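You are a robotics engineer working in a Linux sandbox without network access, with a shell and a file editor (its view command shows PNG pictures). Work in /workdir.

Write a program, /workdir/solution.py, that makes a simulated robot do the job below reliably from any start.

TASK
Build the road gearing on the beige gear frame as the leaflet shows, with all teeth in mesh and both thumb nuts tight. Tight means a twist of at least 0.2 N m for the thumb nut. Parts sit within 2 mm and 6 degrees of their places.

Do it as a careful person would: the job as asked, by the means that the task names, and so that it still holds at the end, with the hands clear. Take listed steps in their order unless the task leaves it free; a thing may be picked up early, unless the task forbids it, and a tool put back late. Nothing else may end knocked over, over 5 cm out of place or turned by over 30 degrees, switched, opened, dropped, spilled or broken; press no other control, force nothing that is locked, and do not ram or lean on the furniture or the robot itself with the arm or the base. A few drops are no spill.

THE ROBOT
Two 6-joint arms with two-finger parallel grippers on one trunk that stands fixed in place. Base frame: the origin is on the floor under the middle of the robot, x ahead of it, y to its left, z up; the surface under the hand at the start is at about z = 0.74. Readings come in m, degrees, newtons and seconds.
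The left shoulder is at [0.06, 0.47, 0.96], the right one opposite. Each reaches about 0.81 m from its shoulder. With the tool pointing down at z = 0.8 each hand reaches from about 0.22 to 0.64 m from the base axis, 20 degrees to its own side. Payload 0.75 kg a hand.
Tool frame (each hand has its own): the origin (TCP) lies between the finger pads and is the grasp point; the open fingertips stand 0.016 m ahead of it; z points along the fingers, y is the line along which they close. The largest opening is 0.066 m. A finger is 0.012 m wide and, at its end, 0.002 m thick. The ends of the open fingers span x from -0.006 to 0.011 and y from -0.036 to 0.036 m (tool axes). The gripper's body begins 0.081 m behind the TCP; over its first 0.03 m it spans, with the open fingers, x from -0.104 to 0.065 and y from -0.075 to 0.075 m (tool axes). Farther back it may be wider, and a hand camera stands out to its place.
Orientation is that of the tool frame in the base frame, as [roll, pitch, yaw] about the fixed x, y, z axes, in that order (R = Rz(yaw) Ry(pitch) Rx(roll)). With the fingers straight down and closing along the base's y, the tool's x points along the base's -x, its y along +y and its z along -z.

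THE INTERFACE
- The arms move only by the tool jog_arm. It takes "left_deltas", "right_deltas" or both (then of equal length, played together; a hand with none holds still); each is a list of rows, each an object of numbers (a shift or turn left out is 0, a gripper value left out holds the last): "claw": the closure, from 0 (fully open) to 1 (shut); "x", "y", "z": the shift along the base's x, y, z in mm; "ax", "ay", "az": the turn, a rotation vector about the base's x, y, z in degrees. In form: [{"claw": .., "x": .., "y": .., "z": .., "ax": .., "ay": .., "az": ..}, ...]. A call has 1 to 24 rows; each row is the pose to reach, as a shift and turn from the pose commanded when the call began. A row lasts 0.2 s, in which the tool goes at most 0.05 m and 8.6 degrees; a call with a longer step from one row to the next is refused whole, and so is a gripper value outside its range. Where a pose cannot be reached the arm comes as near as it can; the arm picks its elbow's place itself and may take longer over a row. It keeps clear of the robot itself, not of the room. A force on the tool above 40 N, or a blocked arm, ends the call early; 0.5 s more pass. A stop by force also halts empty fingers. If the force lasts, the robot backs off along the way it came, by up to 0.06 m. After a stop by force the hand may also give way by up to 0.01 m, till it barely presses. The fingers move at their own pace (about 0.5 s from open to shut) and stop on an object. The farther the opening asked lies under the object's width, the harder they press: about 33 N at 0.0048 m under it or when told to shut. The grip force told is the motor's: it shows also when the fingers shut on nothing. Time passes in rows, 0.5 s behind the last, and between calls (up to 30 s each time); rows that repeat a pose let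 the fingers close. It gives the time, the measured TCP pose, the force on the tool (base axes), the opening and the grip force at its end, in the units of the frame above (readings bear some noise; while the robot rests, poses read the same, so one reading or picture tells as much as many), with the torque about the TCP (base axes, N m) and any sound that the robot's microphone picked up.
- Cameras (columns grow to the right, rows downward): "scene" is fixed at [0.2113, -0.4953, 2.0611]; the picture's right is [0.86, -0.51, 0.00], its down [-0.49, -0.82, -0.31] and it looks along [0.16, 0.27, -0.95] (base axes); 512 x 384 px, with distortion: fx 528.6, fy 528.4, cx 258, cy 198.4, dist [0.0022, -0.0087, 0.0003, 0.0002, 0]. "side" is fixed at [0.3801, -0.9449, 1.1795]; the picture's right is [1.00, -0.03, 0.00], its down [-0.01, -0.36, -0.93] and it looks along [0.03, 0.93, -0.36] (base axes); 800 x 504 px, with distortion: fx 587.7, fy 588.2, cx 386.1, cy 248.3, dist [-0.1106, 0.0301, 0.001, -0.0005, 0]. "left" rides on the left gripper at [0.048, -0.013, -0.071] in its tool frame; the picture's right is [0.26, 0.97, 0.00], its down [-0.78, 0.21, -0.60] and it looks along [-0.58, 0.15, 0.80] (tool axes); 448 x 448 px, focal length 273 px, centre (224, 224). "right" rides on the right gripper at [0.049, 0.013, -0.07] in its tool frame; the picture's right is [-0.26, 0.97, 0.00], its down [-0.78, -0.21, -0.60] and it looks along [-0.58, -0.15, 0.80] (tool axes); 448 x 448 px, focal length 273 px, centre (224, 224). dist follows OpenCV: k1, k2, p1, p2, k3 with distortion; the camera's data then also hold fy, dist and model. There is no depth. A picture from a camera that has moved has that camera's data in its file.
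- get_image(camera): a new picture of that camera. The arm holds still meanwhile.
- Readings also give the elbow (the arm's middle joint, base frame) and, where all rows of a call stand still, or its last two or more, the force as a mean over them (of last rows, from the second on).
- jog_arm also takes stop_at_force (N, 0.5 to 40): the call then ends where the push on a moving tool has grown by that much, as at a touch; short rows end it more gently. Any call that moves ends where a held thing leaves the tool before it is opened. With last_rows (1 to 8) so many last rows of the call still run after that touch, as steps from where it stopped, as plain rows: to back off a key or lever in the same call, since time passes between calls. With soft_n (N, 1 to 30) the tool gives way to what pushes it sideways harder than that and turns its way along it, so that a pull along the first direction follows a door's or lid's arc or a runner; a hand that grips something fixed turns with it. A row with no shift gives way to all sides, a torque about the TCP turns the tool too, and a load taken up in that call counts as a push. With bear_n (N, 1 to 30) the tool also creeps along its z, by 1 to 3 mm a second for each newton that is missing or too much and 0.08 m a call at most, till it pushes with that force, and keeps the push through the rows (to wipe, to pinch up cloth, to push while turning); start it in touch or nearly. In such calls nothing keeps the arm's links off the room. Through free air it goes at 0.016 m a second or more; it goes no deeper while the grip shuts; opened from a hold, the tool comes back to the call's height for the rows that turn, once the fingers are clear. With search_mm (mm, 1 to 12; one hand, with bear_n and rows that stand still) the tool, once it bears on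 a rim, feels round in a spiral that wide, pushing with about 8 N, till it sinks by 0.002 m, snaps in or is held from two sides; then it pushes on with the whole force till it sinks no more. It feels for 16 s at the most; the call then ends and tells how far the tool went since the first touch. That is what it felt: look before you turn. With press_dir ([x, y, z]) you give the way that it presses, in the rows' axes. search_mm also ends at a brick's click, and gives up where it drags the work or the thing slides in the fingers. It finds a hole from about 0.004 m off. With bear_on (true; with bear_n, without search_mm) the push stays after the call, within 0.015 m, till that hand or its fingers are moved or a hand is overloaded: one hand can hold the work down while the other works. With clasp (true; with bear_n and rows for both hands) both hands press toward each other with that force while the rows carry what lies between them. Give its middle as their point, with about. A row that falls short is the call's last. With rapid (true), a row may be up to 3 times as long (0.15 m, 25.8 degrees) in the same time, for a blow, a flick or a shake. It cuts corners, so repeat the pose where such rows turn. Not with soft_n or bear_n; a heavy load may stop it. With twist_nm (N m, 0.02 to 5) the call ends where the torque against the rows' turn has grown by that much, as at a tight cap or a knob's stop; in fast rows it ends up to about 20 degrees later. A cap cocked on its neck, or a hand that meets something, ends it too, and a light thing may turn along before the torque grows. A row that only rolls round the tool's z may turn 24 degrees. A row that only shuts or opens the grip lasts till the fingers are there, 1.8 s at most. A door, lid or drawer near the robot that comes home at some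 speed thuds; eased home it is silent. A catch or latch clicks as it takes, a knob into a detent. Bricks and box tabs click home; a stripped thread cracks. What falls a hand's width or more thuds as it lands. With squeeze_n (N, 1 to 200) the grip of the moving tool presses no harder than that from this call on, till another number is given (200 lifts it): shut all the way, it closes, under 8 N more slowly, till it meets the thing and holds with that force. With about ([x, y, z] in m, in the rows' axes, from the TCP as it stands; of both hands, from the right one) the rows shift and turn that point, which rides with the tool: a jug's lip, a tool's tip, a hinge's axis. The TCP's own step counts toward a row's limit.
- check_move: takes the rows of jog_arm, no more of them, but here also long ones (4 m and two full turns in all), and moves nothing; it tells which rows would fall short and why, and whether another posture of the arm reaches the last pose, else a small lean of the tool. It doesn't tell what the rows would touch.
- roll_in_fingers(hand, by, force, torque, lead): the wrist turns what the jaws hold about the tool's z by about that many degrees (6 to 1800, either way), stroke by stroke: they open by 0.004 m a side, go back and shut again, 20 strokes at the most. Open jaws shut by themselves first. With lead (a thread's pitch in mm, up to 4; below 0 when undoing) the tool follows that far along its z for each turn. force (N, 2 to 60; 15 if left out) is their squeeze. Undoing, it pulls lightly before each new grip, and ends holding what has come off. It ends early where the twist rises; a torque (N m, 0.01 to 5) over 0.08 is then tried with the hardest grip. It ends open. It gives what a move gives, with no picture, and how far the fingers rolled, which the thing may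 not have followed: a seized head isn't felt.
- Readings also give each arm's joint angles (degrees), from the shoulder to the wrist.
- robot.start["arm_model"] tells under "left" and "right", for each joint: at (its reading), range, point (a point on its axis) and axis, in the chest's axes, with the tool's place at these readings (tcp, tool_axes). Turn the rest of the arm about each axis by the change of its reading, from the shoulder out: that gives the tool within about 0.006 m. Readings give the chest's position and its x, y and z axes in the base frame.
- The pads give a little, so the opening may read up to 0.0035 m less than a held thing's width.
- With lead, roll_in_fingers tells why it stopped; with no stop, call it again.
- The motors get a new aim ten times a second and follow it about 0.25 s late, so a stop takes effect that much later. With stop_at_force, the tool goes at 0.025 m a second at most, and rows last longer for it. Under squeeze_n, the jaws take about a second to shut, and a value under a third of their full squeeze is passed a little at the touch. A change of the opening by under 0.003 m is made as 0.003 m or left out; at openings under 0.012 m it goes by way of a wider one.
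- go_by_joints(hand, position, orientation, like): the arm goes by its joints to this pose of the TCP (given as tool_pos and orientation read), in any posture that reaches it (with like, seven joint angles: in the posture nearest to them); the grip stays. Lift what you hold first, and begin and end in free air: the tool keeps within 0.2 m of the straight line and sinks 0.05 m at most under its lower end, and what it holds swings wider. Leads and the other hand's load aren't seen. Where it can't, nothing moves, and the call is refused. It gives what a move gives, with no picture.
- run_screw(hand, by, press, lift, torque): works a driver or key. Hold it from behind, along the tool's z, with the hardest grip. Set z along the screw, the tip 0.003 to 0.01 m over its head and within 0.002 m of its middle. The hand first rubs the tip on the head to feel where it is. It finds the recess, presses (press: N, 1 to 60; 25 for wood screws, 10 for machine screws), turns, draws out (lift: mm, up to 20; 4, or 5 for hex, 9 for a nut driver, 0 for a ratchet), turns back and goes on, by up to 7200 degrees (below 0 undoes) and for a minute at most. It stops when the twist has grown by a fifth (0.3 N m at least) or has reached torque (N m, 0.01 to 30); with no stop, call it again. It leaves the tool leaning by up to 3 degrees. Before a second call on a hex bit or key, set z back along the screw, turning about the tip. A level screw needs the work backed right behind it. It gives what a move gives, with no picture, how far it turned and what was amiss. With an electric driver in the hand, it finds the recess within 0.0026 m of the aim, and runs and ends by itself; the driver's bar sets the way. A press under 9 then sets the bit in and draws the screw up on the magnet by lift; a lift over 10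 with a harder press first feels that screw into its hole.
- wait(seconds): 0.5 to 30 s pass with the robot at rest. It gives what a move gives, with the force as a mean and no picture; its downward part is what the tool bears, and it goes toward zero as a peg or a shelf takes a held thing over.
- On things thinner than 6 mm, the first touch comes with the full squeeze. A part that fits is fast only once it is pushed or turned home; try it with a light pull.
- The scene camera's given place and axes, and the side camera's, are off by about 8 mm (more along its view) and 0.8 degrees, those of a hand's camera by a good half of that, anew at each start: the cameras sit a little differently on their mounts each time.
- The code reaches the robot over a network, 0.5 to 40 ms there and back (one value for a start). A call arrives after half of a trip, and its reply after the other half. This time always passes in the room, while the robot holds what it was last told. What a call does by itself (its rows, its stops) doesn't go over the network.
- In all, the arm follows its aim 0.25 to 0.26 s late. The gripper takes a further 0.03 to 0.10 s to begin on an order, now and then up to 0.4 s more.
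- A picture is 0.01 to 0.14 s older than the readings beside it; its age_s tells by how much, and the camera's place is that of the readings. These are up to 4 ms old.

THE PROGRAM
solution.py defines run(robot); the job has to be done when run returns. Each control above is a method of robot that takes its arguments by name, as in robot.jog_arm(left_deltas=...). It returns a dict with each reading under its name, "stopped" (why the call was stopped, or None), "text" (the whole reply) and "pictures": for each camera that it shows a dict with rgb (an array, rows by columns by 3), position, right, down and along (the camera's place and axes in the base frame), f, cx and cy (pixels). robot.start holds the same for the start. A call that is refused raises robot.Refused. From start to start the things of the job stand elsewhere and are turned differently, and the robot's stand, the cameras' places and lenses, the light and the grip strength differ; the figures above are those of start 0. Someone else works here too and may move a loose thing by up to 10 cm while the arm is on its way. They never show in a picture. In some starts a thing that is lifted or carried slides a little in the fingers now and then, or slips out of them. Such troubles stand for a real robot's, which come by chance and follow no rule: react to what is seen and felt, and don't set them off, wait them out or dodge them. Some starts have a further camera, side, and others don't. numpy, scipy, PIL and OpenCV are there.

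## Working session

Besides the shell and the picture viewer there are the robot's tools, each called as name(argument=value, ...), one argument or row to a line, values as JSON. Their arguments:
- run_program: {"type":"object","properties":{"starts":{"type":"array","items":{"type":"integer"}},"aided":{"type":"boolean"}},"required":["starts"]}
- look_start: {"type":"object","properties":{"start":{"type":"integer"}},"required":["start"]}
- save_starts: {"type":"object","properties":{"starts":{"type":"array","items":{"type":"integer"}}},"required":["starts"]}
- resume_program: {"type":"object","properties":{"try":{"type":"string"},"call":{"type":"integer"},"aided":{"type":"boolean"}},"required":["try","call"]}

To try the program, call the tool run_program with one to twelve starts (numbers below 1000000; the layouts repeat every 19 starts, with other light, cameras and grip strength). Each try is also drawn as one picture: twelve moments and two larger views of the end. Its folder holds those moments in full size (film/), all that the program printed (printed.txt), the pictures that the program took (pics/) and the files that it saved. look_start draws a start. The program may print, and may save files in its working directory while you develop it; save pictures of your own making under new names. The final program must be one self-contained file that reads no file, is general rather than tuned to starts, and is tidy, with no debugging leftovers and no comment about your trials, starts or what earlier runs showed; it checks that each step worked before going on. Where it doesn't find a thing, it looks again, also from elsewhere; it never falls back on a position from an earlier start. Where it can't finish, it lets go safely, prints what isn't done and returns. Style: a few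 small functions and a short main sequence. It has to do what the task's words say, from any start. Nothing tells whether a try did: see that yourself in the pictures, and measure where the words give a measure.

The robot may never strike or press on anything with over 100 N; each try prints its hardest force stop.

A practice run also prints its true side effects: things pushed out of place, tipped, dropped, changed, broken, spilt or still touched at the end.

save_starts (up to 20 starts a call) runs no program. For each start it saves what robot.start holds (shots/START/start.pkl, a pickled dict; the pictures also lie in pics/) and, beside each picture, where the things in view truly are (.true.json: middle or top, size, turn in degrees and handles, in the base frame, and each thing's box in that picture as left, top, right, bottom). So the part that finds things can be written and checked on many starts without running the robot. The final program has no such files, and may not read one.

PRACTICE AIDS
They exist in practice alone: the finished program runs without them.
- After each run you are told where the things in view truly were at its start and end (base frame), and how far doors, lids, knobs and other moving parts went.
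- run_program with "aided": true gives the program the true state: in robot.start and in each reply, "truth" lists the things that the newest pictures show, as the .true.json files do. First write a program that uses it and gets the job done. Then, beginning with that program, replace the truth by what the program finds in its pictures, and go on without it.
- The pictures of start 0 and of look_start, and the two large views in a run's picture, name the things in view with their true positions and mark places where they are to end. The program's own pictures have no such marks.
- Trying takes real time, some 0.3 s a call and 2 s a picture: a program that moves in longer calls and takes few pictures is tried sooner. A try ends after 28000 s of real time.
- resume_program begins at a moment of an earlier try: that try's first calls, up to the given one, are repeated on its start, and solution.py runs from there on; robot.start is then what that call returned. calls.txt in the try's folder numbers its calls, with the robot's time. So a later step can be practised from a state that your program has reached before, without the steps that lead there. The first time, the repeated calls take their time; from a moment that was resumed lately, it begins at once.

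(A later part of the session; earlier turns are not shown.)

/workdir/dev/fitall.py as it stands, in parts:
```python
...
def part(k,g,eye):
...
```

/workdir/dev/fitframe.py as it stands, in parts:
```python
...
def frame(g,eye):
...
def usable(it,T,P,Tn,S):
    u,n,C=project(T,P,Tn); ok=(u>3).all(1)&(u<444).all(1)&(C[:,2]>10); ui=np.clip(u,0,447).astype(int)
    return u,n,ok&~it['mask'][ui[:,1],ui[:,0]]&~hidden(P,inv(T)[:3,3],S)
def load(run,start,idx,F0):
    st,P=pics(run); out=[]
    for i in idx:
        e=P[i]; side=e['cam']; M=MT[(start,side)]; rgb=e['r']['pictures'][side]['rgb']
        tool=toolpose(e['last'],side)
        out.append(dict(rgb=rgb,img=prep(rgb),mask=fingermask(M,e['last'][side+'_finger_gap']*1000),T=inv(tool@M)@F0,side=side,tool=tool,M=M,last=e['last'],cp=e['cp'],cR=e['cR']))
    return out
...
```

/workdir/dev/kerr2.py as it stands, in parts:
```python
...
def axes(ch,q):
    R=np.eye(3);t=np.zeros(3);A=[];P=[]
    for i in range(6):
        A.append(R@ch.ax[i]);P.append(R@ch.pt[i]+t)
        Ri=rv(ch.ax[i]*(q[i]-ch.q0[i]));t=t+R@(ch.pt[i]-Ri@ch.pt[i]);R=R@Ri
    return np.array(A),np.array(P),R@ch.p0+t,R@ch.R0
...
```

```bash
cd /workdir; cat > src/a_geometry.py <<'E'
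"""Builds the road gearing: four gears and a spacer on the shafts, the bridge bar, two thumb nuts.

The scene camera tells roughly where things lie. The hand cameras fit the known outlines of the
parts to their pictures, and one Kalman filter turns these fits into the poses of the parts and
the errors of the arms. Lengths are in mm and angles in radians; poses are 4 x 4 matrices.
"""
import cv2
import numpy as np
from numpy.linalg import inv, norm

DEG = np.pi / 180
TABLE = 740.0
UP = np.array([0.0, 0.0, 1.0])


class Trouble(Exception):
    """A step that did not work."""


# ---------------------------------------------------------------- geometry

def rotation(vector):
    return cv2.Rodrigues(np.asarray(vector, float))[0]


def pose(place=(0, 0, 0), turn=(0, 0, 0)):
    """The pose with this origin and this rotation (a rotation vector or a matrix)."""
    result = np.eye(4)
    result[:3, :3] = turn if np.ndim(turn) == 2 else rotation(turn)
    result[:3, 3] = place
    return result


def step(six):
    return pose(six[:3], six[3:])


def as_six(T):
    """Shift and rotation vector of a pose: the inverse of step."""
    sine = np.array([T[2, 1] - T[1, 2], T[0, 2] - T[2, 0], T[1, 0] - T[0, 1]]) / 2
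    small = norm(sine) < 1e-3 and np.trace(T[:3, :3]) > 0
    return np.r_[T[:3, 3], sine if small else cv2.Rodrigues(T[:3, :3].copy())[0].ravel()]


def difference(goal, now):
    """Shift and turn, in the base's axes, that lead from one pose to the other."""
    return as_six(pose(goal[:3, 3] - now[:3, 3], goal[:3, :3] @ now[:3, :3].T))


def shifted(T, shift, turn=(0, 0, 0)):
    """The pose shifted, and turned about its own origin, in the base's axes."""
    return pose(T[:3, 3] + shift, rotation(turn) @ T[:3, :3])


def carry(T, points):
    return points @ T[:3, :3].T + T[:3, 3]


def upright(place, yaw=0.0):
    return pose(place, yaw * UP)


def yaw_of(T):
    return np.arctan2(T[1, 0], T[0, 0])


def wrap(angle, period=2 * np.pi):
    return (angle + period / 2) % period - period / 2


def heading(angle):
    return np.stack([np.cos(angle), np.sin(angle), np.zeros_like(angle)], -1)


def leaning(place, azimuth, tilt):
    """A tool pose whose fingers point down, tilted toward the azimuth, and close level."""
    return pose(place, rotation(azimuth * UP) @ rotation([0, np.pi - tilt, 0]))


E
cat > src/b_shapes.py <<'E'
# ---------------------------------------------------------------- shapes
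# An edge is a row of six numbers: a point on it and its direction there.

def arc(centre, radius, z, angles):
    return np.c_[np.r_[centre, z] + radius * heading(angles), heading(angles + np.pi / 2)]


def ring(centre, radius, z, count):
    return arc(centre, radius, z, np.arange(count) * 2 * np.pi / count)


def line(start, end, spacing):
    span = np.subtract(end, start)
    count = max(1, round(norm(span) / spacing))
    points = start + np.outer(np.arange(count) + 0.5, span) / count
    return np.c_[points, np.tile(span / norm(span), (count, 1))]


def teeth(count, bottom, top):
    """Flanks, roots and tips of a gear of module 2.5, with a tooth on its x axis."""
    pitch = 1.25 * count
    tooth = [arc((0, 0), pitch - 3.05, top, np.array([np.pi / count]))]
    for side in (1, -1):
        tooth.append(line((pitch - 1, side * 2.0, top), (pitch + 2.3, side * 0.75, top), 1.7))
        tooth.append(line((pitch + 2.45, side * 0.65, bottom), (pitch + 2.45, side * 0.65, top), 10))
    tooth = np.vstack(tooth).reshape(-1, 3)
    return np.vstack([(tooth @ rotation(2 * np.pi * k / count * UP).T).reshape(-1, 6) for k in range(count)])


class Cylinder:
    def __init__(self, radius, bottom, top, centre=(0, 0), spacing=3.0):
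        self.radius, self.bottom, self.top = radius, bottom, top
        self.centre, self.spacing = np.array(centre, float), spacing

    def outline(self, eye):
        """The two rims and the two sides that bound it as seen from the eye."""
        away = eye[:2] - self.centre
        toward = np.arctan2(away[1], away[0])
        spread = np.arccos(min(1, self.radius / norm(away)))
        count = round(2 * np.pi * self.radius / self.spacing)
        edges = [ring(self.centre, self.radius, self.top, count),
                 arc(self.centre, self.radius, self.bottom, toward + np.linspace(-1, 1, count // 3))]
        for angle in (toward + spread, toward - spread):
            foot = np.r_[self.centre, 0] + self.radius * heading(angle)
            edges.append(line(foot + self.bottom * UP, foot + self.top * UP, self.spacing))
        return np.vstack(edges)

    def distance(self, points):
        side = norm(points[..., :2] - self.centre, axis=-1) - self.radius
        return solid_distance(np.stack([side, np.maximum(self.bottom - points[..., 2], points[..., 2] - self.top)]))

    def hides(self, points, rays):
        enter, leave = slab(points[:, 2], rays[:, 2], self.bottom, self.top)
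        offset, flat = points[:, :2] - self.centre, rays[:, :2]
        nearest = np.clip(-(offset * flat).sum(1) / (flat ** 2).sum(1), enter, leave)
        return (enter < leave) & (norm(offset + nearest[:, None] * flat, axis=1) < self.radius - 0.25)


class Box:
    def __init__(self, low, high, spacing=8.0):
        self.low, self.high, self.spacing = np.array(low, float), np.array(high, float), spacing

    def outline(self, eye):
        """Each side's lower edge if it faces the eye, else its upper one, short of the corners."""
        edges = []
        for across, along in ((0, 1), (1, 0)):
            for bound, sign in ((self.low, -1), (self.high, 1)):
                start, end = self.low.copy(), self.high.copy()
                start[across] = end[across] = bound[across]
                start[2] = end[2] = self.low[2] if sign * (eye - bound)[across] > 0 else self.high[2]
                start[along] += 5
                end[along] -= 5
                edges.append(line(start, end, min(self.spacing, norm(end - start) / 4)))
        return np.vstack(edges)

    def distance(self, points):
        return solid_distance(np.moveaxis(np.maximum(self.low - points, points - self.high), -1, 0))

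    def hides(self, points, rays):
        enter, leave = slab(points, rays, self.low, self.high)
        return enter.max(1) < leave.min(1)


def slab(start, ray, low, high):
    """The part of a ray, from 0 to 1, that lies between two planes."""
    first, second = (low + 0.25 - start) / (ray + 1e-9), (high - 0.25 - start) / (ray + 1e-9)
    return np.maximum(np.minimum(first, second), 0), np.minimum(np.maximum(first, second), 1)


def solid_distance(beyond):
    """Signed distance to a solid, from how far a point lies beyond each pair of its faces."""
    return norm(np.maximum(beyond, 0), axis=0) + np.minimum(beyond.max(0), 0)


class Shape:
    """A thing's solids, standing on z = 0; the plain ones and the marks give the edges to fit."""

    def __init__(self, plain=(), rough=(), marks=(), period=0.0):
        self.plain, self.solids, self.marks, self.period = list(plain), [*plain, *rough], list(marks), period

    def edges(self, eye):
        return np.vstack([solid.outline(eye) for solid in self.plain] + self.marks)


def gear(rims, hub, height, marks=()):
    """A gear with rims of (teeth, bottom, top) and a hub of this radius and height above them."""
    return Shape([Cylinder(hub, rims[-1][2], height)],
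                 [Cylinder(1.25 * count + 2.5, bottom, top) for count, bottom, top in rims],
                 [ring((0, 0), 5.2, height, 16), *(teeth(*rim) for rim in rims), *marks],
                 2 * np.pi / np.gcd.reduce([rim[0] for rim in rims]))


SHAFTS = (80.75, 37.75, -22.75, -80.75)
PLATE, SEAT, SHOULDER, PIN_TOP, STUD_TOP = 25.9, 27.5, 66.0, 73.9, 88.9
TIPS = (STUD_TOP, PIN_TOP, PIN_TOP, STUD_TOP)
SHAPES = {
    "frame": Shape([Box((-54.3, -136.4, 20.5), (54.3, 112.7, PLATE))]
                   + [Cylinder(4.9, SEAT, SHOULDER, (0, y), 4) for y in SHAFTS]
                   + [Cylinder(2.92, SHOULDER, tip, (0, y), 4) for y, tip in zip(SHAFTS, TIPS)],
                   [Box((-54, -155, 0), (54, 131, 8)), Box((-54, -136, 0), (54, 112, 2))],
                   [ring((0, y), 7.9, PLATE + 0.7, 12) for y in SHAFTS]
                   + [line((-48, y, 3), (48, y, 3), 10) for y in (-155.1, 131.2)]),
    "crank pinion": gear([(14, 0, 9.6)], 10.4, 37.8),
    "idler gear": gear([(20, 0, 9.6)], 10.4, 37.8),
    "double gear": gear([(28, 0, 9.6), (12, 9.6, 24.5)], 9.25, 37.8),
    "shaft spacer": Shape([Cylinder(10.95, 0, 13.7)], marks=[ring((0, 0), 5.15, 13.7, 16)]),
    "final wheel": gear([(34, 0, 9.4)], 12.8, 23.6, [ring((0, 0), 33.4, 9.4, 40)]),
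    "bridge bar": Shape([Box((-10.95, -92.75, 0), (10.95, 92.75, 7.9), 6)],
                        marks=[ring((0, y), 3.5, 7.9, 12) for y in SHAFTS]),
    "thumb nut": Shape([Cylinder(13.27, 3.8, 12.9)], [Cylinder(7, 0, 4)], [ring((0, 0), 3.0, 12.9, 12)]),
}


def finger_corners(gap, side):
    """The corners of one finger's hull, in the tool's axes."""
    return np.array([(x, side * (gap / 2 + y), z) for z, xs, ys in (
        (16, (-1.1, 8.7), (0, 2)), (-30, (-17.5, 18.2), (4.5, 21.6)), (-60, (-29, 36), (7.5, 31)))
        for x in xs for y in ys])


class Fingers:
    """The edges of the fingers that their own camera sees, in the tool's axes."""
    period = 0.0

    def __init__(self, arm):
        self.arm = arm

    def edges(self, eye):
        edges = []
        for side in (1, -1):
            corner = finger_corners(self.arm.gap, side)
            edges += [line(corner[a], corner[b], 2) for a, b in ((3, 7), (0, 4), (0, 2))]
        return np.vstack(edges)


E
cat > src/c_belief.py <<'E'
# ---------------------------------------------------------------- what is known

class Belief:
    """A Kalman filter over the errors of the arms and cameras and the poses of the things."""

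    def __init__(self):
        self.mean, self.spread = np.zeros(0), np.zeros((0, 0))

    def add(self, sigmas):
        """Makes room for more unknowns and returns their indices."""
        slots = len(self.mean) + np.arange(len(sigmas))
        self.mean = np.r_[self.mean, np.zeros(len(sigmas))]
        self.spread = np.pad(self.spread, (0, len(sigmas)))
        self.loosen(slots, sigmas)
        return slots

    def loosen(self, slots, sigmas):
        self.spread[slots, slots] += np.square(sigmas)

    def slope(self, measure, slots):
        """How the pose that measure() gives changes, in its own axes, with these unknowns."""
        back, result = inv(measure()), np.zeros((6, len(self.mean)))
        for slot in slots:
            self.mean[slot] += 1e-5
            result[:, slot] = as_six(back @ measure()) / 1e-5
            self.mean[slot] -= 1e-5
        return result

    def rewrite(self, slots, rows, sigmas):
        """Makes these unknowns' errors the given mixtures of all errors, plus new noise."""
        change = np.eye(len(self.mean))
        change[slots] = rows
        self.spread = change @ self.spread @ change.T
        self.loosen(slots, sigmas)

    def update(self, measure, slots, fitted, weight, pull):
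        """Takes in a fit whose cost, for a small step s from the fitted pose, is s'Ws - 2 s'pull."""
        before = self.mean.copy()
        for _ in range(3):
            slope = self.slope(measure, slots)
            miss = as_six(inv(fitted) @ measure()) + slope @ (before - self.mean)
            gain = self.spread @ slope.T @ inv(np.eye(6) + weight @ slope @ self.spread @ slope.T)
            self.mean = before + gain @ (pull - weight @ miss)
        self.spread = self.spread - gain @ weight @ slope @ self.spread
        self.spread = (self.spread + self.spread.T) / 2


class Thing:
    """A shape with an uncertain pose, in the room or in the hand that holds it."""

    def __init__(self, belief, name, shape, holder=None):
        self.belief, self.name, self.shape, self.holder = belief, name, shape, holder
        self.own, self.anchor, self.state = belief.add(np.zeros(6)), np.eye(4), "unseen"

    @property
    def slots(self):
        return np.r_[self.own, self.holder.slots] if self.holder else self.own

    @property
    def local(self):
        return self.anchor @ step(self.belief.mean[self.own])

    @property
    def pose(self):
        return self.holder.tool() @ self.local if self.holder else self.local

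    def set(self, local, sigmas, holder=None, slope=0.0):
        """Gives it a new pose in the room or a hand; slope ties the pose's error to the others."""
        self.anchor, self.holder = local, holder
        self.belief.mean[self.own] = 0
        self.belief.rewrite(self.own, slope, sigmas)

    def hand_to(self, holder, sigmas):
        """Passes it, where it is, to a hand or (with None) to the room."""
        def local():
            return inv(holder.tool()) @ self.pose if holder else self.pose
        slots = np.r_[self.slots, holder.slots] if holder else self.slots
        self.set(local(), sigmas, holder, self.belief.slope(local, np.unique(slots)))


def six(shift, turn):
    """Six sigmas from shifts (mm) and turns (degrees), each one number or three."""
    return np.r_[np.broadcast_to(shift, 3), np.broadcast_to(turn, 3) * DEG]


E
cat > src/e_scene.py <<'E'
# ---------------------------------------------------------------- the scene camera

GRID_X, GRID_Y = np.meshgrid(np.arange(180, 900, 2.0), np.arange(-640, 640, 2.0), indexing="ij")
# Brightness, warmth and greenness against the table's: the least and the most of each.
COLOURS = {
    "table": ((-9, -9, -0.06), (9, 0.09, 0.06)),
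    "beige": ((0.1, 0.3, 0.01), (9, 0.65, 0.13)),
    "paper": ((0.2, 0.1, -0.04), (9, 0.4, 0.07)),
    "copper": ((-9, 0.45, -0.12), (9, 9, 0.09)),
    "brass": ((-9, 0.3, 0.08), (9, 9, 9)),
    "silver": ((-0.25, 0.1, -0.06), (9, 0.33, 0.06)),
    "black": ((-9, 0.1, -0.06), (-0.2, 0.33, 0.06)),
    "red": ((-9, 0.5, -9), (9, 9, -0.16)),
}
# Colour, height of what shows it, half sizes, and the turns to try, in degrees.
LOOKS = {
    "frame": ("beige", PLATE, (54, 124), range(-12, 13)),
    "bridge bar": ("red", 26, (11, 92), range(-90, 90, 2)),
    "final wheel": ("black", 10, (43,), (0,)),
    "double gear": ("silver", 10, (35,), (0,)),
    "idler gear": ("brass", 12, (26,), (0,)),
    "crank pinion": ("copper", 16, (19,), (0,)),
    "shaft spacer": ("silver", 12, (11,), (0,)),
    "thumb nut": ("brass", 12, (14,), (0,)),
}


def top_view(picture, height):
    """The colour masks of a fixed camera's picture, as seen from above at a height over the table."""
    points = np.stack([GRID_X, GRID_Y, np.full_like(GRID_X, TABLE + height)], -1) / 1000 - picture["position"]
    x, y = (points @ picture[axis] / (points @ picture["along"]) for axis in ("right", "down"))
    k1, k2 = picture.get("dist", (0, 0))[:2]
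    stretch = picture["f"] * (1 + k1 * (x * x + y * y) + k2 * (x * x + y * y) ** 2)
    columns, rows = (np.float32(value * stretch + picture[key] - 0.5) for value, key in ((x, "cx"), (y, "cy")))
    rgb = cv2.remap(np.float32(picture["rgb"]), columns, rows, cv2.INTER_LINEAR, borderValue=(np.nan,) * 3)
    red, green, blue = np.moveaxis(np.log(rgb + 8), -1, 0)
    tone = np.stack([(red + green + blue) / 3, red - blue, green - (red + blue) / 2], -1)
    tone -= np.nanmedian(tone[(abs(GRID_X - 430) < 150) & (abs(GRID_Y - 100) < 300)], axis=0)
    return {name: np.float32(((tone > low) & (tone < high)).all(-1)) for name, (low, high) in COLOURS.items()}


def footprint(x, y, sizes, yaw):
    """How far points lie outside a disc (one size) or a turned rectangle (two)."""
    if len(sizes) == 1:
        return np.hypot(x, y) - sizes[0]
    cos, sin = np.cos(yaw), np.sin(yaw)
    return np.maximum(abs(x * cos + y * sin) - sizes[0], abs(y * cos - x * sin) - sizes[1])


def best_patch(masks, colour, sizes, turns, bonus):
    """Score, place and turn of the patch of this colour and size that stands out best on the table."""
    reach = 2 * round(norm(sizes) / 2) + 16
    x, y = np.mgrid[-reach:reach + 1:2, -reach:reach + 1:2]
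    best = (-9, None, None)
    for yaw in np.multiply(turns, DEG):
        outside = footprint(x, y, sizes, yaw)
        inside, around = (np.float32(zone / zone.sum()) for zone in (outside < 0, (outside > 2) & (outside < 12)))
        score = cv2.filter2D(masks[colour], -1, inside - around) + bonus
        score += 0.5 * (cv2.filter2D(masks["table"], -1, around) - 1)
        if score.max() > best[0]:
            peak = score > score.max() - 0.01
            peak &= np.hypot(GRID_X - GRID_X.flat[score.argmax()], GRID_Y - GRID_Y.flat[score.argmax()]) < 8
            best = (score.max(), np.array([GRID_X[peak].mean(), GRID_Y[peak].mean()]), yaw)
    return best


def leaflet_foot(masks, frame):
    """The pose of the leaflet's lower edge: the straight border of the paper behind the frame."""
    behind = (GRID_X > frame[0] + 50) & (abs(GRID_Y - frame[1]) < 330) & (GRID_X < frame[0] + 220)
    paper = cv2.morphologyEx(np.uint8((masks["table"] == 0) & behind), cv2.MORPH_OPEN, np.ones((15, 15)))
    paper = (paper > 0) & (masks["paper"] > 0)
    return paper


E
cat > dev/sc3.py <<'E'
import pickle,json,time
exec(open('src/a_geometry.py').read()+open('src/b_shapes.py').read()+open('src/e_scene.py').read())
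for s in range(12):
    _,L=pickle.load(open(f'runs/006_start{s}/log.pkl','rb'))
    c=L[-1]['r']['pictures']['scene']; t=time.time()
    tr=json.load(open(f'shots/{s}/pics/000_scene.true.json'))['things']
    bonus=np.zeros_like(GRID_X); out=[]
    for name in list(LOOKS)+['thumb nut']:
        col,h,sizes,turns=LOOKS[name]; m=top_view(c,h)
        sc,p,yaw=best_patch(m,col,sizes,turns,bonus)
        bonus[footprint(GRID_X-p[0],GRID_Y-p[1],sizes,yaw)<4]=-9
        if name=='frame': out.append(f'F{p.round()} {yaw/DEG:.0f} {sc:.2f}'); F=p; bonus[GRID_Y>p[1]+500]=-9; continue
        e=min([p-np.array(x['centre'][:2])*1000 for x in tr if x['name']==name],key=norm)
        out.append(f'{name.split()[1][:3]} {sc:.2f} {e[0]:.0f},{e[1]:.0f}')
    sc,p,yaw=best_patch(m,col,sizes,turns,bonus)
    print(s,' | '.join(out),f'next {sc:.2f}',round(time.time()-t,1))
E
python dev/sc3.py
```

```text
0 F[ 606. -142.] 0 0.63 | bar 0.60 -2,1 | whe 0.90 -1,1 | gea 0.87 -6,7 | gea 0.83 -4,6 | pin 0.74 -3,3 | spa 0.86 2,2 | nut 0.89 -1,2 | nut 0.88 3,3 next 0.24 3.9
1 F[563.   6.] 0 0.66 | bar 0.62 6,7 | whe 0.91 5,5 | gea 0.87 9,8 | gea 0.43 6,1 | pin 0.75 6,5 | spa 0.88 7,5 | nut 0.91 5,2 | nut 0.85 8,9 next 0.28 3.7
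2 F[542. -63.] 0 0.60 | bar 0.64 -8,-16 | whe 0.87 -12,-15 | gea 0.90 -8,-19 | gea 0.68 -14,-23 | pin 0.72 -11,-23 | spa 0.88 -10,-16 | nut 0.89 -12,-16 | nut 0.84 -9,-19 next 0.28 3.7
3 F[506. -29.] 0 0.75 | bar 0.65 6,15 | whe 0.91 2,19 | gea 0.87 -2,12 | gea 0.64 -4,11 | pin 0.79 -2,8 | spa 0.84 4,17 | nut 0.94 1,12 | nut 0.92 -1,12 next 0.23 3.6
4 F[508. -47.] 0 0.67 | bar 0.60 1,5 | whe 0.92 -1,6 | gea 0.92 5,8 | gea 0.84 3,5 | pin 0.73 3,5 | spa 0.85 0,4 | nut 0.92 6,5 | nut 0.91 0,4 next 0.09 3.4
5 F[ 532. -166.] 0 0.70 | bar 0.63 -23,-25 | whe 0.89 -21,-24 | gea 0.90 -27,-27 | gea 0.85 -25,-29 | pin 0.81 -24,-25 | spa 0.85 -22,-23 | nut 0.91 -21,-22 | nut 0.88 -25,-26 next 0.18 3.4
6 F[540. -13.] 0 0.75 | bar 0.64 -12,-15 | whe 0.82 -14,-18 | gea 0.91 -12,-20 | gea 0.89 -9,-24 | pin 0.83 -11,-20 | spa 0.86 -17,-13 | nut 0.94 -18,-17 | nut 0.91 -16,-14 next 0.23 3.6
7 F[555.   1.] 0 0.64 | bar 0.60 0,-3 | whe 0.92 2,-1 | gea 0.95 0,-4 | gea 0.66 -4,-5 | pin 0.83 0,-1 | spa 0.86 2,1 | nut 0.87 2,0 | nut 0.83 1,-1 next 0.24 3.6
8 F[499. -30.] 0 0.65 | bar 0.63 -5,1 | whe 0.89 -3,3 | gea 0.92 -5,2 | gea 0.88 -6,-2 | pin 0.82 -5,-1 | spa 0.85 -5,3 | nut 0.89 -5,3 | nut 0.88 -6,1 next 0.07 3.5
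9 F[503.   6.] 0 0.56 | bar 0.59 -5,9 | whe 0.91 -6,9 | gea 0.92 -6,12 | gea 0.83 -4,12 | pin 0.69 -7,13 | spa 0.82 -4,8 | nut 0.86 -7,10 | nut 0.78 -5,12 next 0.27 3.6
10 F[560. -10.] 0 0.69 | bar 0.64 3,-10 | whe 0.92 1,-13 | gea 0.94 8,-13 | gea 0.86 8,-17 | pin 0.82 6,-18 | spa 0.88 5,-13 | nut 0.88 4,-12 | nut 0.87 4,-12 next 0.07 3.5
11 F[519. -62.] 0 0.61 | bar 0.59 12,-11 | whe 0.91 12,-12 | gea 0.93 16,-11 | gea 0.77 12,-12 | pin 0.81 14,-12 | spa 0.90 12,-12 | nut 0.86 13,-12 | nut 0.84 11,-14 next 0.13 3.7
```

```bash
cd /workdir; sed -i 's/^from numpy.linalg import inv, norm/from numpy.linalg import inv, norm\nfrom scipy.spatial.transform import Rotation/' src/a_geometry.py
cat > src/d_arm.py <<'E'
# ---------------------------------------------------------------- the arms

JOINTS = [0, 1, 3, 4, 5, 6]
OPEN_GAP = 66.1
SLACK = six(0.5, 0.17)
# Mass (kg), first joint behind which it lies, and the two points of the chain that it lies between.
LINKS = ((0.8, 1, 2), (0.35, 2, 3), (0.5, 3, 4), (0.6, 4, 6))


class Arm:
    """One arm: its readings, a model of where its hand truly is, and its moves."""

    def __init__(self, robot, belief, side):
        self.robot, self.belief, self.side = robot, belief, side
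        self.outward = 1 if side == "left" else -1
        model = robot.start["arm_model"][side]
        chest = 1000 * np.array(robot.start["chest position"])
        self.zero, self.limits = (np.radians(model[key])[JOINTS] for key in ("at", "range"))
        self.points = chest + 1000 * np.array(model["point"])[JOINTS]
        self.axes = np.array([axis / norm(axis) for axis in np.array(model["axis"])[JOINTS]])
        self.end = pose(chest + 1000 * np.array(model["tcp"]),
                        Rotation.from_matrix(np.transpose(model["tool_axes"])).as_matrix())
        self.shoulder = pose(self.points[1])
        self.offsets, self.sags = belief.add(np.full(6, 2.2 * DEG)), belief.add(np.full(6, 0.15 * DEG))
        self.base, self.slack = belief.add(six(3, 0.7)), belief.add(SLACK)
        self.slots = np.r_[self.offsets, self.sags, self.base, self.slack]
        self.q = self.zero
        self.read(robot.start)
        picture = robot.start["pictures"][side]
        axes = Rotation.from_matrix(np.c_[picture["right"], picture["down"], picture["along"]]).as_matrix()
        self.lens = Thing(belief, side + " camera", None, self)
        self.lens.set(inv(self.chain(self.q)[0]) @ pose(1000 * picture["position"], axes), six(4.5, 0.45), self)
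        self.fingers = Thing(belief, side + " fingers", Fingers(self), self)
        self.aim = self.q
        self.lag = np.outer([-1, 1], [0.3, 0.8, 0.75, 0.2, 0.27, 0.37]) * DEG
        self.held = None

    def read(self, reply):
        """Takes in a reply. The model's slack is forgotten as far as the arm has moved."""
        before = self.q
        turn = Rotation.from_euler("xyz", reply[self.side + "_orientation"], degrees=True).as_matrix()
        told = pose(1000 * np.array(reply[self.side + "_tool_pos"]), turn)
        self.q = self.solve(told, np.radians(reply[self.side + "_joint angles"])[JOINTS])[0]
        self.load = self.weight(self.q)
        self.gap = 1000 * reply[self.side + "_finger_gap"]
        self.reply = reply
        kept = 0.98 * np.exp(-abs(self.q - before).max() / (25 * DEG))
        self.belief.mean[self.slack] *= kept
        self.belief.rewrite(self.slack, kept * np.eye(len(self.belief.mean))[self.slack], SLACK * np.sqrt(1 - kept ** 2))

    def chain(self, q):
        """The tool's pose as the motors tell it, with the joints' axes and points on them."""
        T, axes, points = np.eye(4), [], []
        for axis, point, angle in zip(self.axes, self.points, q - self.zero):
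            axes.append(T[:3, :3] @ axis)
            points.append(carry(T, point))
            turn = rotation(axis * angle)
            T = T @ pose(point - turn @ point, turn)
        return T @ self.end, np.array(axes), np.array(points)

    def solve(self, goal, q):
        """The joint angles near q for a pose as the motors tell it, and whether they reach it."""
        for _ in range(30):
            T, axes, points = self.chain(q)
            miss = difference(goal, T) / [200, 200, 200, 1, 1, 1]
            if norm(miss) < 1e-5:
                return q, True
            slope = np.c_[np.cross(axes, T[:3, 3] - points) / 200, axes].T
            change = np.linalg.solve(slope.T @ slope + 1e-4 * np.eye(6), slope.T @ miss)
            q = q + change * min(1, 0.4 / abs(change).max())
        return q, False

    def weight(self, q):
        """The torque (N m) that the arm's own weight puts on each joint."""
        T, axes, points = self.chain(q)
        points = np.vstack([points, T[:3, 3]])
        torques = np.zeros(6)
        for mass, first, last in LINKS:
            count = first + 1 if last < 6 else 6
            levers = (points[first] + points[last]) / 2 - points[:count]
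            torques[:count] += (axes[:count] * np.cross(levers, -UP)).sum(1) * mass * 0.00981
        return torques

    def tool(self, q=None):
        """Where the tool truly is, now or at these readings."""
        q, load = (self.q, self.load) if q is None else (q, self.weight(q))
        error = self.belief.mean
        bent = self.chain(q + error[self.offsets] + error[self.sags] * load)[0]
        return self.shoulder @ step(error[self.base]) @ inv(self.shoulder) @ bent @ step(error[self.slack])

    def joints(self, goal, near=None):
        """The readings at which the tool truly has this pose; None if it is not well within reach."""
        error = self.belief.mean
        if near is None:
            away = goal[:3, 3] - self.points[1]
            near = np.array([-self.outward * np.arctan2(away[1], away[0]), 0.4, 1.4, 0, 0.9, 0])
        goal = self.shoulder @ inv(step(error[self.base])) @ inv(self.shoulder) @ goal @ inv(step(error[self.slack]))
        q, reached = self.solve(goal, near)
        q = q - error[self.offsets] - error[self.sags] * self.weight(q)
        return q if reached and self.margin(q) > 0 else None

    def margin(self, q):
        """How far the joints are from their ends, from a straight elbow and from a straight wrist."""
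        return min((q - self.limits[:, 0]).min() - DEG, (self.limits[:, 1] - q).min() - DEG, q[2] - 10 * DEG, q[4] - 8 * DEG)

    def play(self, aims, claw=None, **options):
        """Commands these joint angles, one to a row."""
        for first in range(0, len(aims), 24):
            start, rows = self.chain(self.aim)[0], []
            for aim in aims[first:first + 24]:
                change = difference(self.chain(aim)[0], start) / six(1, 1)
                rows.append(dict(zip(("x", "y", "z", "ax", "ay", "az"), change.tolist())))
                if claw is not None:
                    rows[-1]["claw"] = claw
            self.read(self.robot.jog_arm(**{self.side + "_deltas": rows}, **options))
            self.aim = aim
            if self.reply["stopped"]:
                self.aim = self.q
                raise Trouble(f"the {self.side} arm was stopped: {self.reply['stopped']}")

    def paced(self, corners, pace):
        """Rows from the present aim through these aims, at most pace mm apart."""
        aims = [self.aim]
        for corner in corners:
            start = aims[-1]
            between = [self.chain(start + share * (corner - start))[0] for share in np.linspace(0, 1, 6)]
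            steps = np.array([difference(a, b) for a, b in zip(between, between[1:])])
            length = 5 * max(norm(steps[:, :3], axis=1).max(), 300 * norm(steps[:, 3:], axis=1).max())
            aims += list(np.linspace(start, corner, int(length / pace) + 2)[1:])
        return aims[1:]

    def follow(self, path, pace=35, **options):
        """Moves through these readings, each joint's aim leading by what its friction takes."""
        corners, last = [], self.q
        for q in path:
            share = np.clip((q - last) / (0.25 * DEG), -1, 1)
            lead = corners[-1] - last if corners else self.aim - self.q
            lead = lead + abs(share) * (np.where(share > 0, self.lag[1], self.lag[0]) - lead)
            corners += [q + lead] if corners else [last + lead, q + lead]
            way, last = q - last, q
        before = self.q
        self.play(self.paced(corners, pace), **options)
        moved = (abs(way) > 0.25 * DEG) & ((self.q - before) * np.sign(way) > 0.1 * DEG)
        surprise = self.aim - self.q - np.where(way > 0, self.lag[1], self.lag[0])
        self.lag += moved * surprise * np.where([way < 0, way > 0], 0.8, 0.5)

    def move(self, goal, pace=20, **options):
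        """Takes the tool to this pose along a straight line."""
        start = self.tool()
        change = difference(goal, start)
        path = [self.q]
        for share in np.linspace(0, 1, int(norm(change[:3]) / 25 + norm(change[3:]) / 0.2) + 2)[1:]:
            path.append(self.joints(shifted(start, share * change[:3], share * change[3:]), path[-1]))
            if path[-1] is None:
                raise Trouble(f"the {self.side} arm cannot reach there")
        self.follow(path[1:], pace, **options)

    def settle(self, goal, within=0.7, tries=5):
        """Moves to this pose and corrects till the tool is that near to it."""
        for _ in range(tries):
            self.move(goal, 8)
            miss = difference(goal, self.tool())
            if norm(miss[:3]) < within and norm(miss[3:]) < within * DEG:
                break

    def open(self, gap=OPEN_GAP, **options):
        self.play([self.aim], claw=float(np.clip(1 - gap / OPEN_GAP, 0, 1)), **options)


E
cat > src/f_sight.py <<'E'
# ---------------------------------------------------------------- the hand cameras

class View:
    """A hand camera's picture, made ready for fitting edges to it."""

    def __init__(self, arm):
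        picture = arm.robot.get_image(camera=arm.side)["pictures"][arm.side]
        self.arm, self.focal = arm, picture["f"]
        self.centre = np.array([picture["cx"], picture["cy"]]) - 0.5
        self.image = cv2.GaussianBlur(np.float32(picture["rgb"]), (0, 0), 0.6)
        self.size = np.array(self.image.shape[1::-1])
        bright = 16 * np.sqrt(self.image + 8)
        gx, gy = cv2.Sobel(bright, -1, 1, 0, scale=1 / 8), cv2.Sobel(bright, -1, 0, 1, scale=1 / 8)
        xx, xy, yy = (cv2.GaussianBlur(part.sum(2), (0, 0), 0.8) for part in (gx * gx, gx * gy, gy * gy))
        self.edginess = [np.float32(np.maximum(((xx - yy) * np.cos(2 * angle) + 2 * xy * np.sin(2 * angle))
                                               / (xx + yy + 30), 0) ** 2) for angle in np.arange(12) * np.pi / 12]
        self.widened = {}

    def pixels(self, points):
        return points[..., :2] / np.maximum(points[..., 2:], 3) * self.focal + self.centre

    def project(self, seen, edges):
        """Pixels of the edges, and their normals there, for one pose or many in the camera's axes."""
        turn = np.swapaxes(seen[..., :3, :3], -1, -2)
        points = edges[:, :3] @ turn + seen[..., None, :3, 3]
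        at = self.pixels(points)
        along = self.pixels(points + 0.1 * edges[:, 3:] @ turn) - at
        return at, along[..., ::-1] * [-1, 1] / (norm(along, axis=-1, keepdims=True) + 1e-9)

    def clear(self, with_fingers):
        """Marks the pixels that can be used: all but the rim and, if asked, what the fingers hide."""
        mask = np.zeros(self.image.shape[:2], np.uint8)
        for side in (1, -1) if with_fingers else ():
            corners = self.pixels(carry(inv(self.arm.lens.local), finger_corners(self.arm.gap, side)))
            cv2.fillConvexPoly(mask, cv2.convexHull(np.int32(corners)), 1)
        mask[[0, -1]] = mask[:, [0, -1]] = 1
        self.usable = cv2.dilate(mask, np.ones((7, 7))) == 0

    def cells(self, at):
        column, row = np.moveaxis(np.int32(np.clip(at + 0.5, 0, self.size - 1)), -1, 0)
        return row, column

    def agreement(self, seen, edges, width):
        """For each pose, how well edges of the right direction lie within this many pixels."""
        if width not in self.widened:
            disc = cv2.getStructuringElement(cv2.MORPH_ELLIPSE, (2 * (width // 2) + 1,) * 2)
            self.widened[width] = np.array([cv2.GaussianBlur(cv2.dilate(layer, disc), (0, 0), width / 2)
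                                            for layer in self.edginess])
        at, normals = self.project(seen, edges)
        layers = np.int32(np.round(np.arctan2(normals[..., 1], normals[..., 0]) * 12 / np.pi)) % 12
        cells = self.cells(at)
        return ((self.widened[width][(layers, *cells)] - 0.25) * self.usable[cells]).mean(-1)

    def offsets(self, at, normals, reach):
        """How far along each normal the picture's likeliest edge lies, and how clear it is."""
        shifts = np.arange(-reach - 1.5, reach + 1.6, 0.5)
        profile = 0
        for aside in (-1, 0, 1):
            grid = np.float32((at + aside * normals[:, ::-1] * [-1, 1])[:, None] + shifts[:, None] * normals[:, None])
            profile += cv2.remap(self.image, grid, None, cv2.INTER_LINEAR, borderMode=cv2.BORDER_REPLICATE) / 3
        slope = norm(profile[:, 2:] - profile[:, :-2], axis=2)
        before, here, after, shifts = slope[:, :-2], slope[:, 1:-1], slope[:, 2:], shifts[2:-2]
        merit = np.sqrt(here) * np.exp(-(shifts / reach) ** 2) * (here >= before) * (here > after)
        best = (np.arange(len(at)), merit.argmax(1))
        fine = (before - after)[best] / ((before + after - 2 * here)[best] - 1e-6) / 4
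        return shifts[best[1]] + np.clip(fine, -0.5, 0.5), np.clip((here[best] - 3) / 8, 0, 1) * (merit[best] > 0)

    def slopes(self, seen, edges):
        """How each edge moves along its normal with a small step of the thing."""
        at, normals = self.project(seen, edges)
        return np.stack([((self.pixels(carry(seen @ step(nudge), edges[:, :3])) - at) * normals).sum(1) / 1e-4
                         for nudge in 1e-4 * np.eye(6)], 1)


def open_edges(view, thing, seen, others):
    """The edges of a thing at this pose that neither it nor another thing hides from the camera."""
    eye = inv(seen)[:3, 3]
    edges = thing.shape.edges(eye)
    edges = edges[carry(seen, edges[:, :3])[:, 2] > 15]
    for shape, into in others:
        points = carry(into, edges[:, :3])
        rays = carry(into, eye) - points
        edges = edges[~np.any([solid.hides(points, rays) for solid in shape.solids], axis=0)]
    return edges


def search(view, start, edges, spread):
    """The poses, within the spread of the expected one, whose edges agree best with the picture."""
    random = np.random.default_rng(0)
    edges = edges[random.permutation(len(edges))[:250]]
    inside = view.usable[view.cells(view.project(start, edges)[0])]
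    slopes = view.slopes(start, edges[inside] if inside.sum() > 10 else edges)
    stiffness, precision = slopes.T @ slopes / len(slopes), inv(spread)
    steps, width = np.zeros((1, 6)), 2 * spread
    for pixels in (8, 4, 2):
        cells = np.sqrt(np.linalg.det(np.eye(6) + width @ stiffness / pixels ** 2))
        count = int(np.clip(60 * cells, 300, 4000))
        steps = np.vstack([steps, steps[random.integers(len(steps), size=count)]
                           + random.multivariate_normal(np.zeros(6), width, count, check_valid="ignore")])
        poses = np.tile(np.eye(4), (len(steps), 1, 1))
        poses[:, :3, :3], poses[:, :3, 3] = Rotation.from_rotvec(steps[:, 3:]).as_matrix(), steps[:, :3]
        merit = view.agreement(start @ poses, edges, pixels) - 0.002 * (steps @ precision * steps).sum(1)
        steps = steps[np.argsort(-merit)[:12]]
        width = inv(precision + stiffness / (0.7 * pixels) ** 2)
    return [start @ step(six) for six in steps[:3]]


def refine(view, thing, seen, start, spread, others):
    """Slides a pose onto the picture's edges; gives its merit, the pose and the fit's cost terms."""
    for reach in (4, 3, 2, 2, 1.5):
        edges = open_edges(view, thing, seen, others)
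        edges = edges[view.usable[view.cells(view.project(seen, edges)[0])]]
        if len(edges) < 15:
            return 0, seen, None, None
        offsets, clear = view.offsets(*view.project(seen, edges), reach)
        weights = clear / (1 + (offsets / (0.35 * reach)) ** 2) * min(1, 50 / len(edges)) / 0.4 ** 2
        slopes = view.slopes(seen, edges)
        weight, pull = slopes.T * weights @ slopes, slopes.T @ (weights * offsets)
        fitted, precision = seen, inv(spread)
        seen = seen @ step(np.linalg.solve(weight + precision, pull - precision @ as_six(inv(start) @ seen)))
    return np.mean(clear * np.exp(-(offsets / 0.8) ** 2)), fitted, weight, pull


def track(view, thing, things, least=0.42):
    """Finds a thing in the view, where it is expected, and takes the fit into the belief."""
    belief, lens = thing.belief, view.arm.lens

    def seen():
        return inv(lens.pose) @ thing.pose
    slots = np.union1d(lens.slots, thing.slots)
    slope, start = belief.slope(seen, slots), seen()
    spread = slope @ belief.spread @ slope.T + np.diag(six(0.02, 0.005) ** 2)
    others = [(other.shape, inv(other.pose) @ thing.pose) for other in things]
    view.clear(thing is not view.arm.fingers)
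    edges = open_edges(view, thing, start, others)
    if view.usable[view.cells(view.project(start, edges)[0])].sum() < 15:
        return False
    guesses = search(view, start, edges, spread)
    fit = max((refine(view, thing, guess, start, spread, others) for guess in guesses), key=lambda fit: fit[0])
    if thing.shape.period and spread[5, 5] > (3 * DEG) ** 2:
        turned = fit[1] @ np.array([upright(0, yaw) for yaw in np.linspace(-0.5, 0.5, 150) * thing.shape.period])
        guesses = turned[np.argsort(-view.agreement(turned, edges, 1))[:12:3]]
        fit = max([fit] + [refine(view, thing, guess, start, spread, others) for guess in guesses], key=lambda fit: fit[0])
    if fit[0] >= least:
        belief.update(seen, slots, *fit[1:])
    return fit[0] >= least


E
python - <<'E'
s=open('/workdir/src/e_scene.py').read()
i=s.index('def leaflet_foot')
s=s[:i]+'''def leaflet_foot(table, frame):
    """Middle and turn of the leaflet's lower edge, the straight end of the bare table behind the frame."""
    covered = cv2.morphologyEx(np.uint8((table == 0) & (GRID_X > frame[0] + 58)), cv2.MORPH_OPEN, np.ones((17, 17)))
    x, y = GRID_X[covered.argmax(0), 0], GRID_Y[0]
    near = (x > frame[0] + 62) & (abs(y - frame[1]) < 400)
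    best = (60, frame + (60, 0), 0.0)
    for yaw in np.arange(-35, 36) * DEG:
        across = x * np.cos(yaw) + y * np.sin(yaw)
        for on_line in (abs(across - across[near, None]) < 4)[::5] & near:
            if on_line.sum() > best[0]:
                best = (on_line.sum(), np.array([np.median(x[on_line]), np.median(y[on_line])]), yaw)
    return best[1:]


'''
s=s.replace('''    "paper": ((0.2, 0.1, -0.04), (9, 0.4, 0.07)),\n''','')
s=s.replace('''"brass": ((-9, 0.3, 0.08), (9, 9, 9))''','''"brass": ((-9, 0.28, 0.05), (9, 9, 9))''')
s=s.replace('''"copper": ((-9, 0.45, -0.12), (9, 9, 0.09))''','''"copper": ((-9, 0.45, -0.12), (9, 9, 0.08))''')
open('/workdir/src/e_scene.py','w').write(s)
E
cat >> dev/sc3.py <<'E'
    lf=leaflet_foot(top_view(c,0)['table'],F); print('   leaflet',lf[0],round(lf[1]/DEG),[(x['centre'],x['yaw'],x['size']) for x in tr if x['name']=='leaflet'])
E
python dev/sc3.py
```

```text
0 F[ 606. -142.] 0 0.63 | bar 0.60 -2,1 | whe 0.90 -1,1 | gea 0.87 -6,7 | gea 0.79 -4,6 | pin 0.73 -3,3 | spa 0.86 2,2 | nut 0.91 3,3 | nut 0.88 0,2 next 0.34 3.3
   leaflet [716. -41.] 12 []
1 F[563.   6.] 0 0.66 | bar 0.62 6,7 | whe 0.91 5,5 | gea 0.87 9,8 | gea 0.60 6,1 | pin 0.73 6,5 | spa 0.88 7,5 | nut 0.91 6,2 | nut 0.81 8,9 next 0.30 2.8
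   leaflet [694. -44.] 8 []
2 F[542. -63.] 0 0.60 | bar 0.64 -8,-16 | whe 0.87 -12,-15 | gea 0.90 -8,-19 | gea 0.84 -13,-23 | pin 0.70 -11,-23 | spa 0.88 -10,-16 | nut 0.93 -12,-15 | nut 0.82 -9,-19 next 0.30 3.0
   leaflet [626. -20.] -5 [([0.726, -0.095, 0.873], -95.0, [0.42, 0.193, 0.265])]
3 F[506. -29.] 0 0.75 | bar 0.65 6,15 | whe 0.91 2,19 | gea 0.87 -2,12 | gea 0.83 -3,11 | pin 0.76 -2,7 | spa 0.84 4,17 | nut 0.94 1,12 | nut 0.91 -1,12 next 0.34 3.1
   leaflet [638. -45.] 2 [([0.734, -0.06, 0.873], -88.0, [0.42, 0.193, 0.265])]
4 F[508. -47.] 0 0.67 | bar 0.60 1,5 | whe 0.92 -1,6 | gea 0.92 5,8 | gea 0.88 3,5 | pin 0.73 3,5 | spa 0.85 0,4 | nut 0.93 -1,4 | nut 0.89 6,5 next 0.31 3.3
   leaflet [638.  76.] -4 []
5 F[ 532. -166.] 0 0.70 | bar 0.63 -23,-25 | whe 0.89 -21,-24 | gea 0.90 -27,-27 | gea 0.90 -25,-28 | pin 0.81 -24,-25 | spa 0.85 -22,-23 | nut 0.94 -21,-23 | nut 0.89 -25,-26 next 0.34 3.1
   leaflet [656. -38.] -18 []
6 F[540. -13.] 0 0.75 | bar 0.64 -12,-15 | whe 0.82 -14,-18 | gea 0.91 -12,-20 | gea 0.89 -9,-24 | pin 0.83 -11,-20 | spa 0.86 -17,-13 | nut 0.96 -16,-15 | nut 0.94 -17,-17 next 0.32 3.1
   leaflet [638. -69.] 1 []
7 F[555.   1.] 0 0.64 | bar 0.60 0,-3 | whe 0.92 2,-1 | gea 0.95 0,-4 | gea 0.78 -4,-5 | pin 0.83 0,-1 | spa 0.86 2,1 | nut 0.90 2,0 | nut 0.89 1,-1 next 0.34 3.2
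   leaflet [676.  16.] -5 []
8 F[499. -30.] 0 0.65 | bar 0.63 -5,1 | whe 0.89 -3,3 | gea 0.92 -5,2 | gea 0.91 -6,-1 | pin 0.82 -5,-1 | spa 0.85 -5,3 | nut 0.92 -5,2 | nut 0.88 -6,1 next 0.26 3.2
   leaflet [614.  88.] -16 [([0.708, 0.034, 0.873], -105.0, [0.42, 0.193, 0.265])]
9 F[503.   6.] 0 0.56 | bar 0.59 -5,9 | whe 0.91 -6,9 | gea 0.92 -6,12 | gea 0.78 -4,12 | pin 0.69 -7,13 | spa 0.82 -4,8 | nut 0.90 -6,10 | nut 0.76 -4,12 next 0.31 3.2
   leaflet [650. 104.] -13 []
10 F[560. -10.] 0 0.69 | bar 0.64 3,-10 | whe 0.92 1,-13 | gea 0.94 8,-13 | gea 0.87 8,-16 | pin 0.81 6,-18 | spa 0.88 5,-13 | nut 0.91 3,-12 | nut 0.89 4,-12 next 0.31 3.1
   leaflet [668. -69.] 6 []
11 F[519. -62.] 0 0.61 | bar 0.59 12,-11 | whe 0.91 12,-12 | gea 0.93 16,-11 | gea 0.73 12,-13 | pin 0.81 14,-12 | spa 0.90 12,-12 | nut 0.91 12,-14 | nut 0.83 13,-12 next 0.21 3.1
   leaflet [648. -61.] -10 []
```

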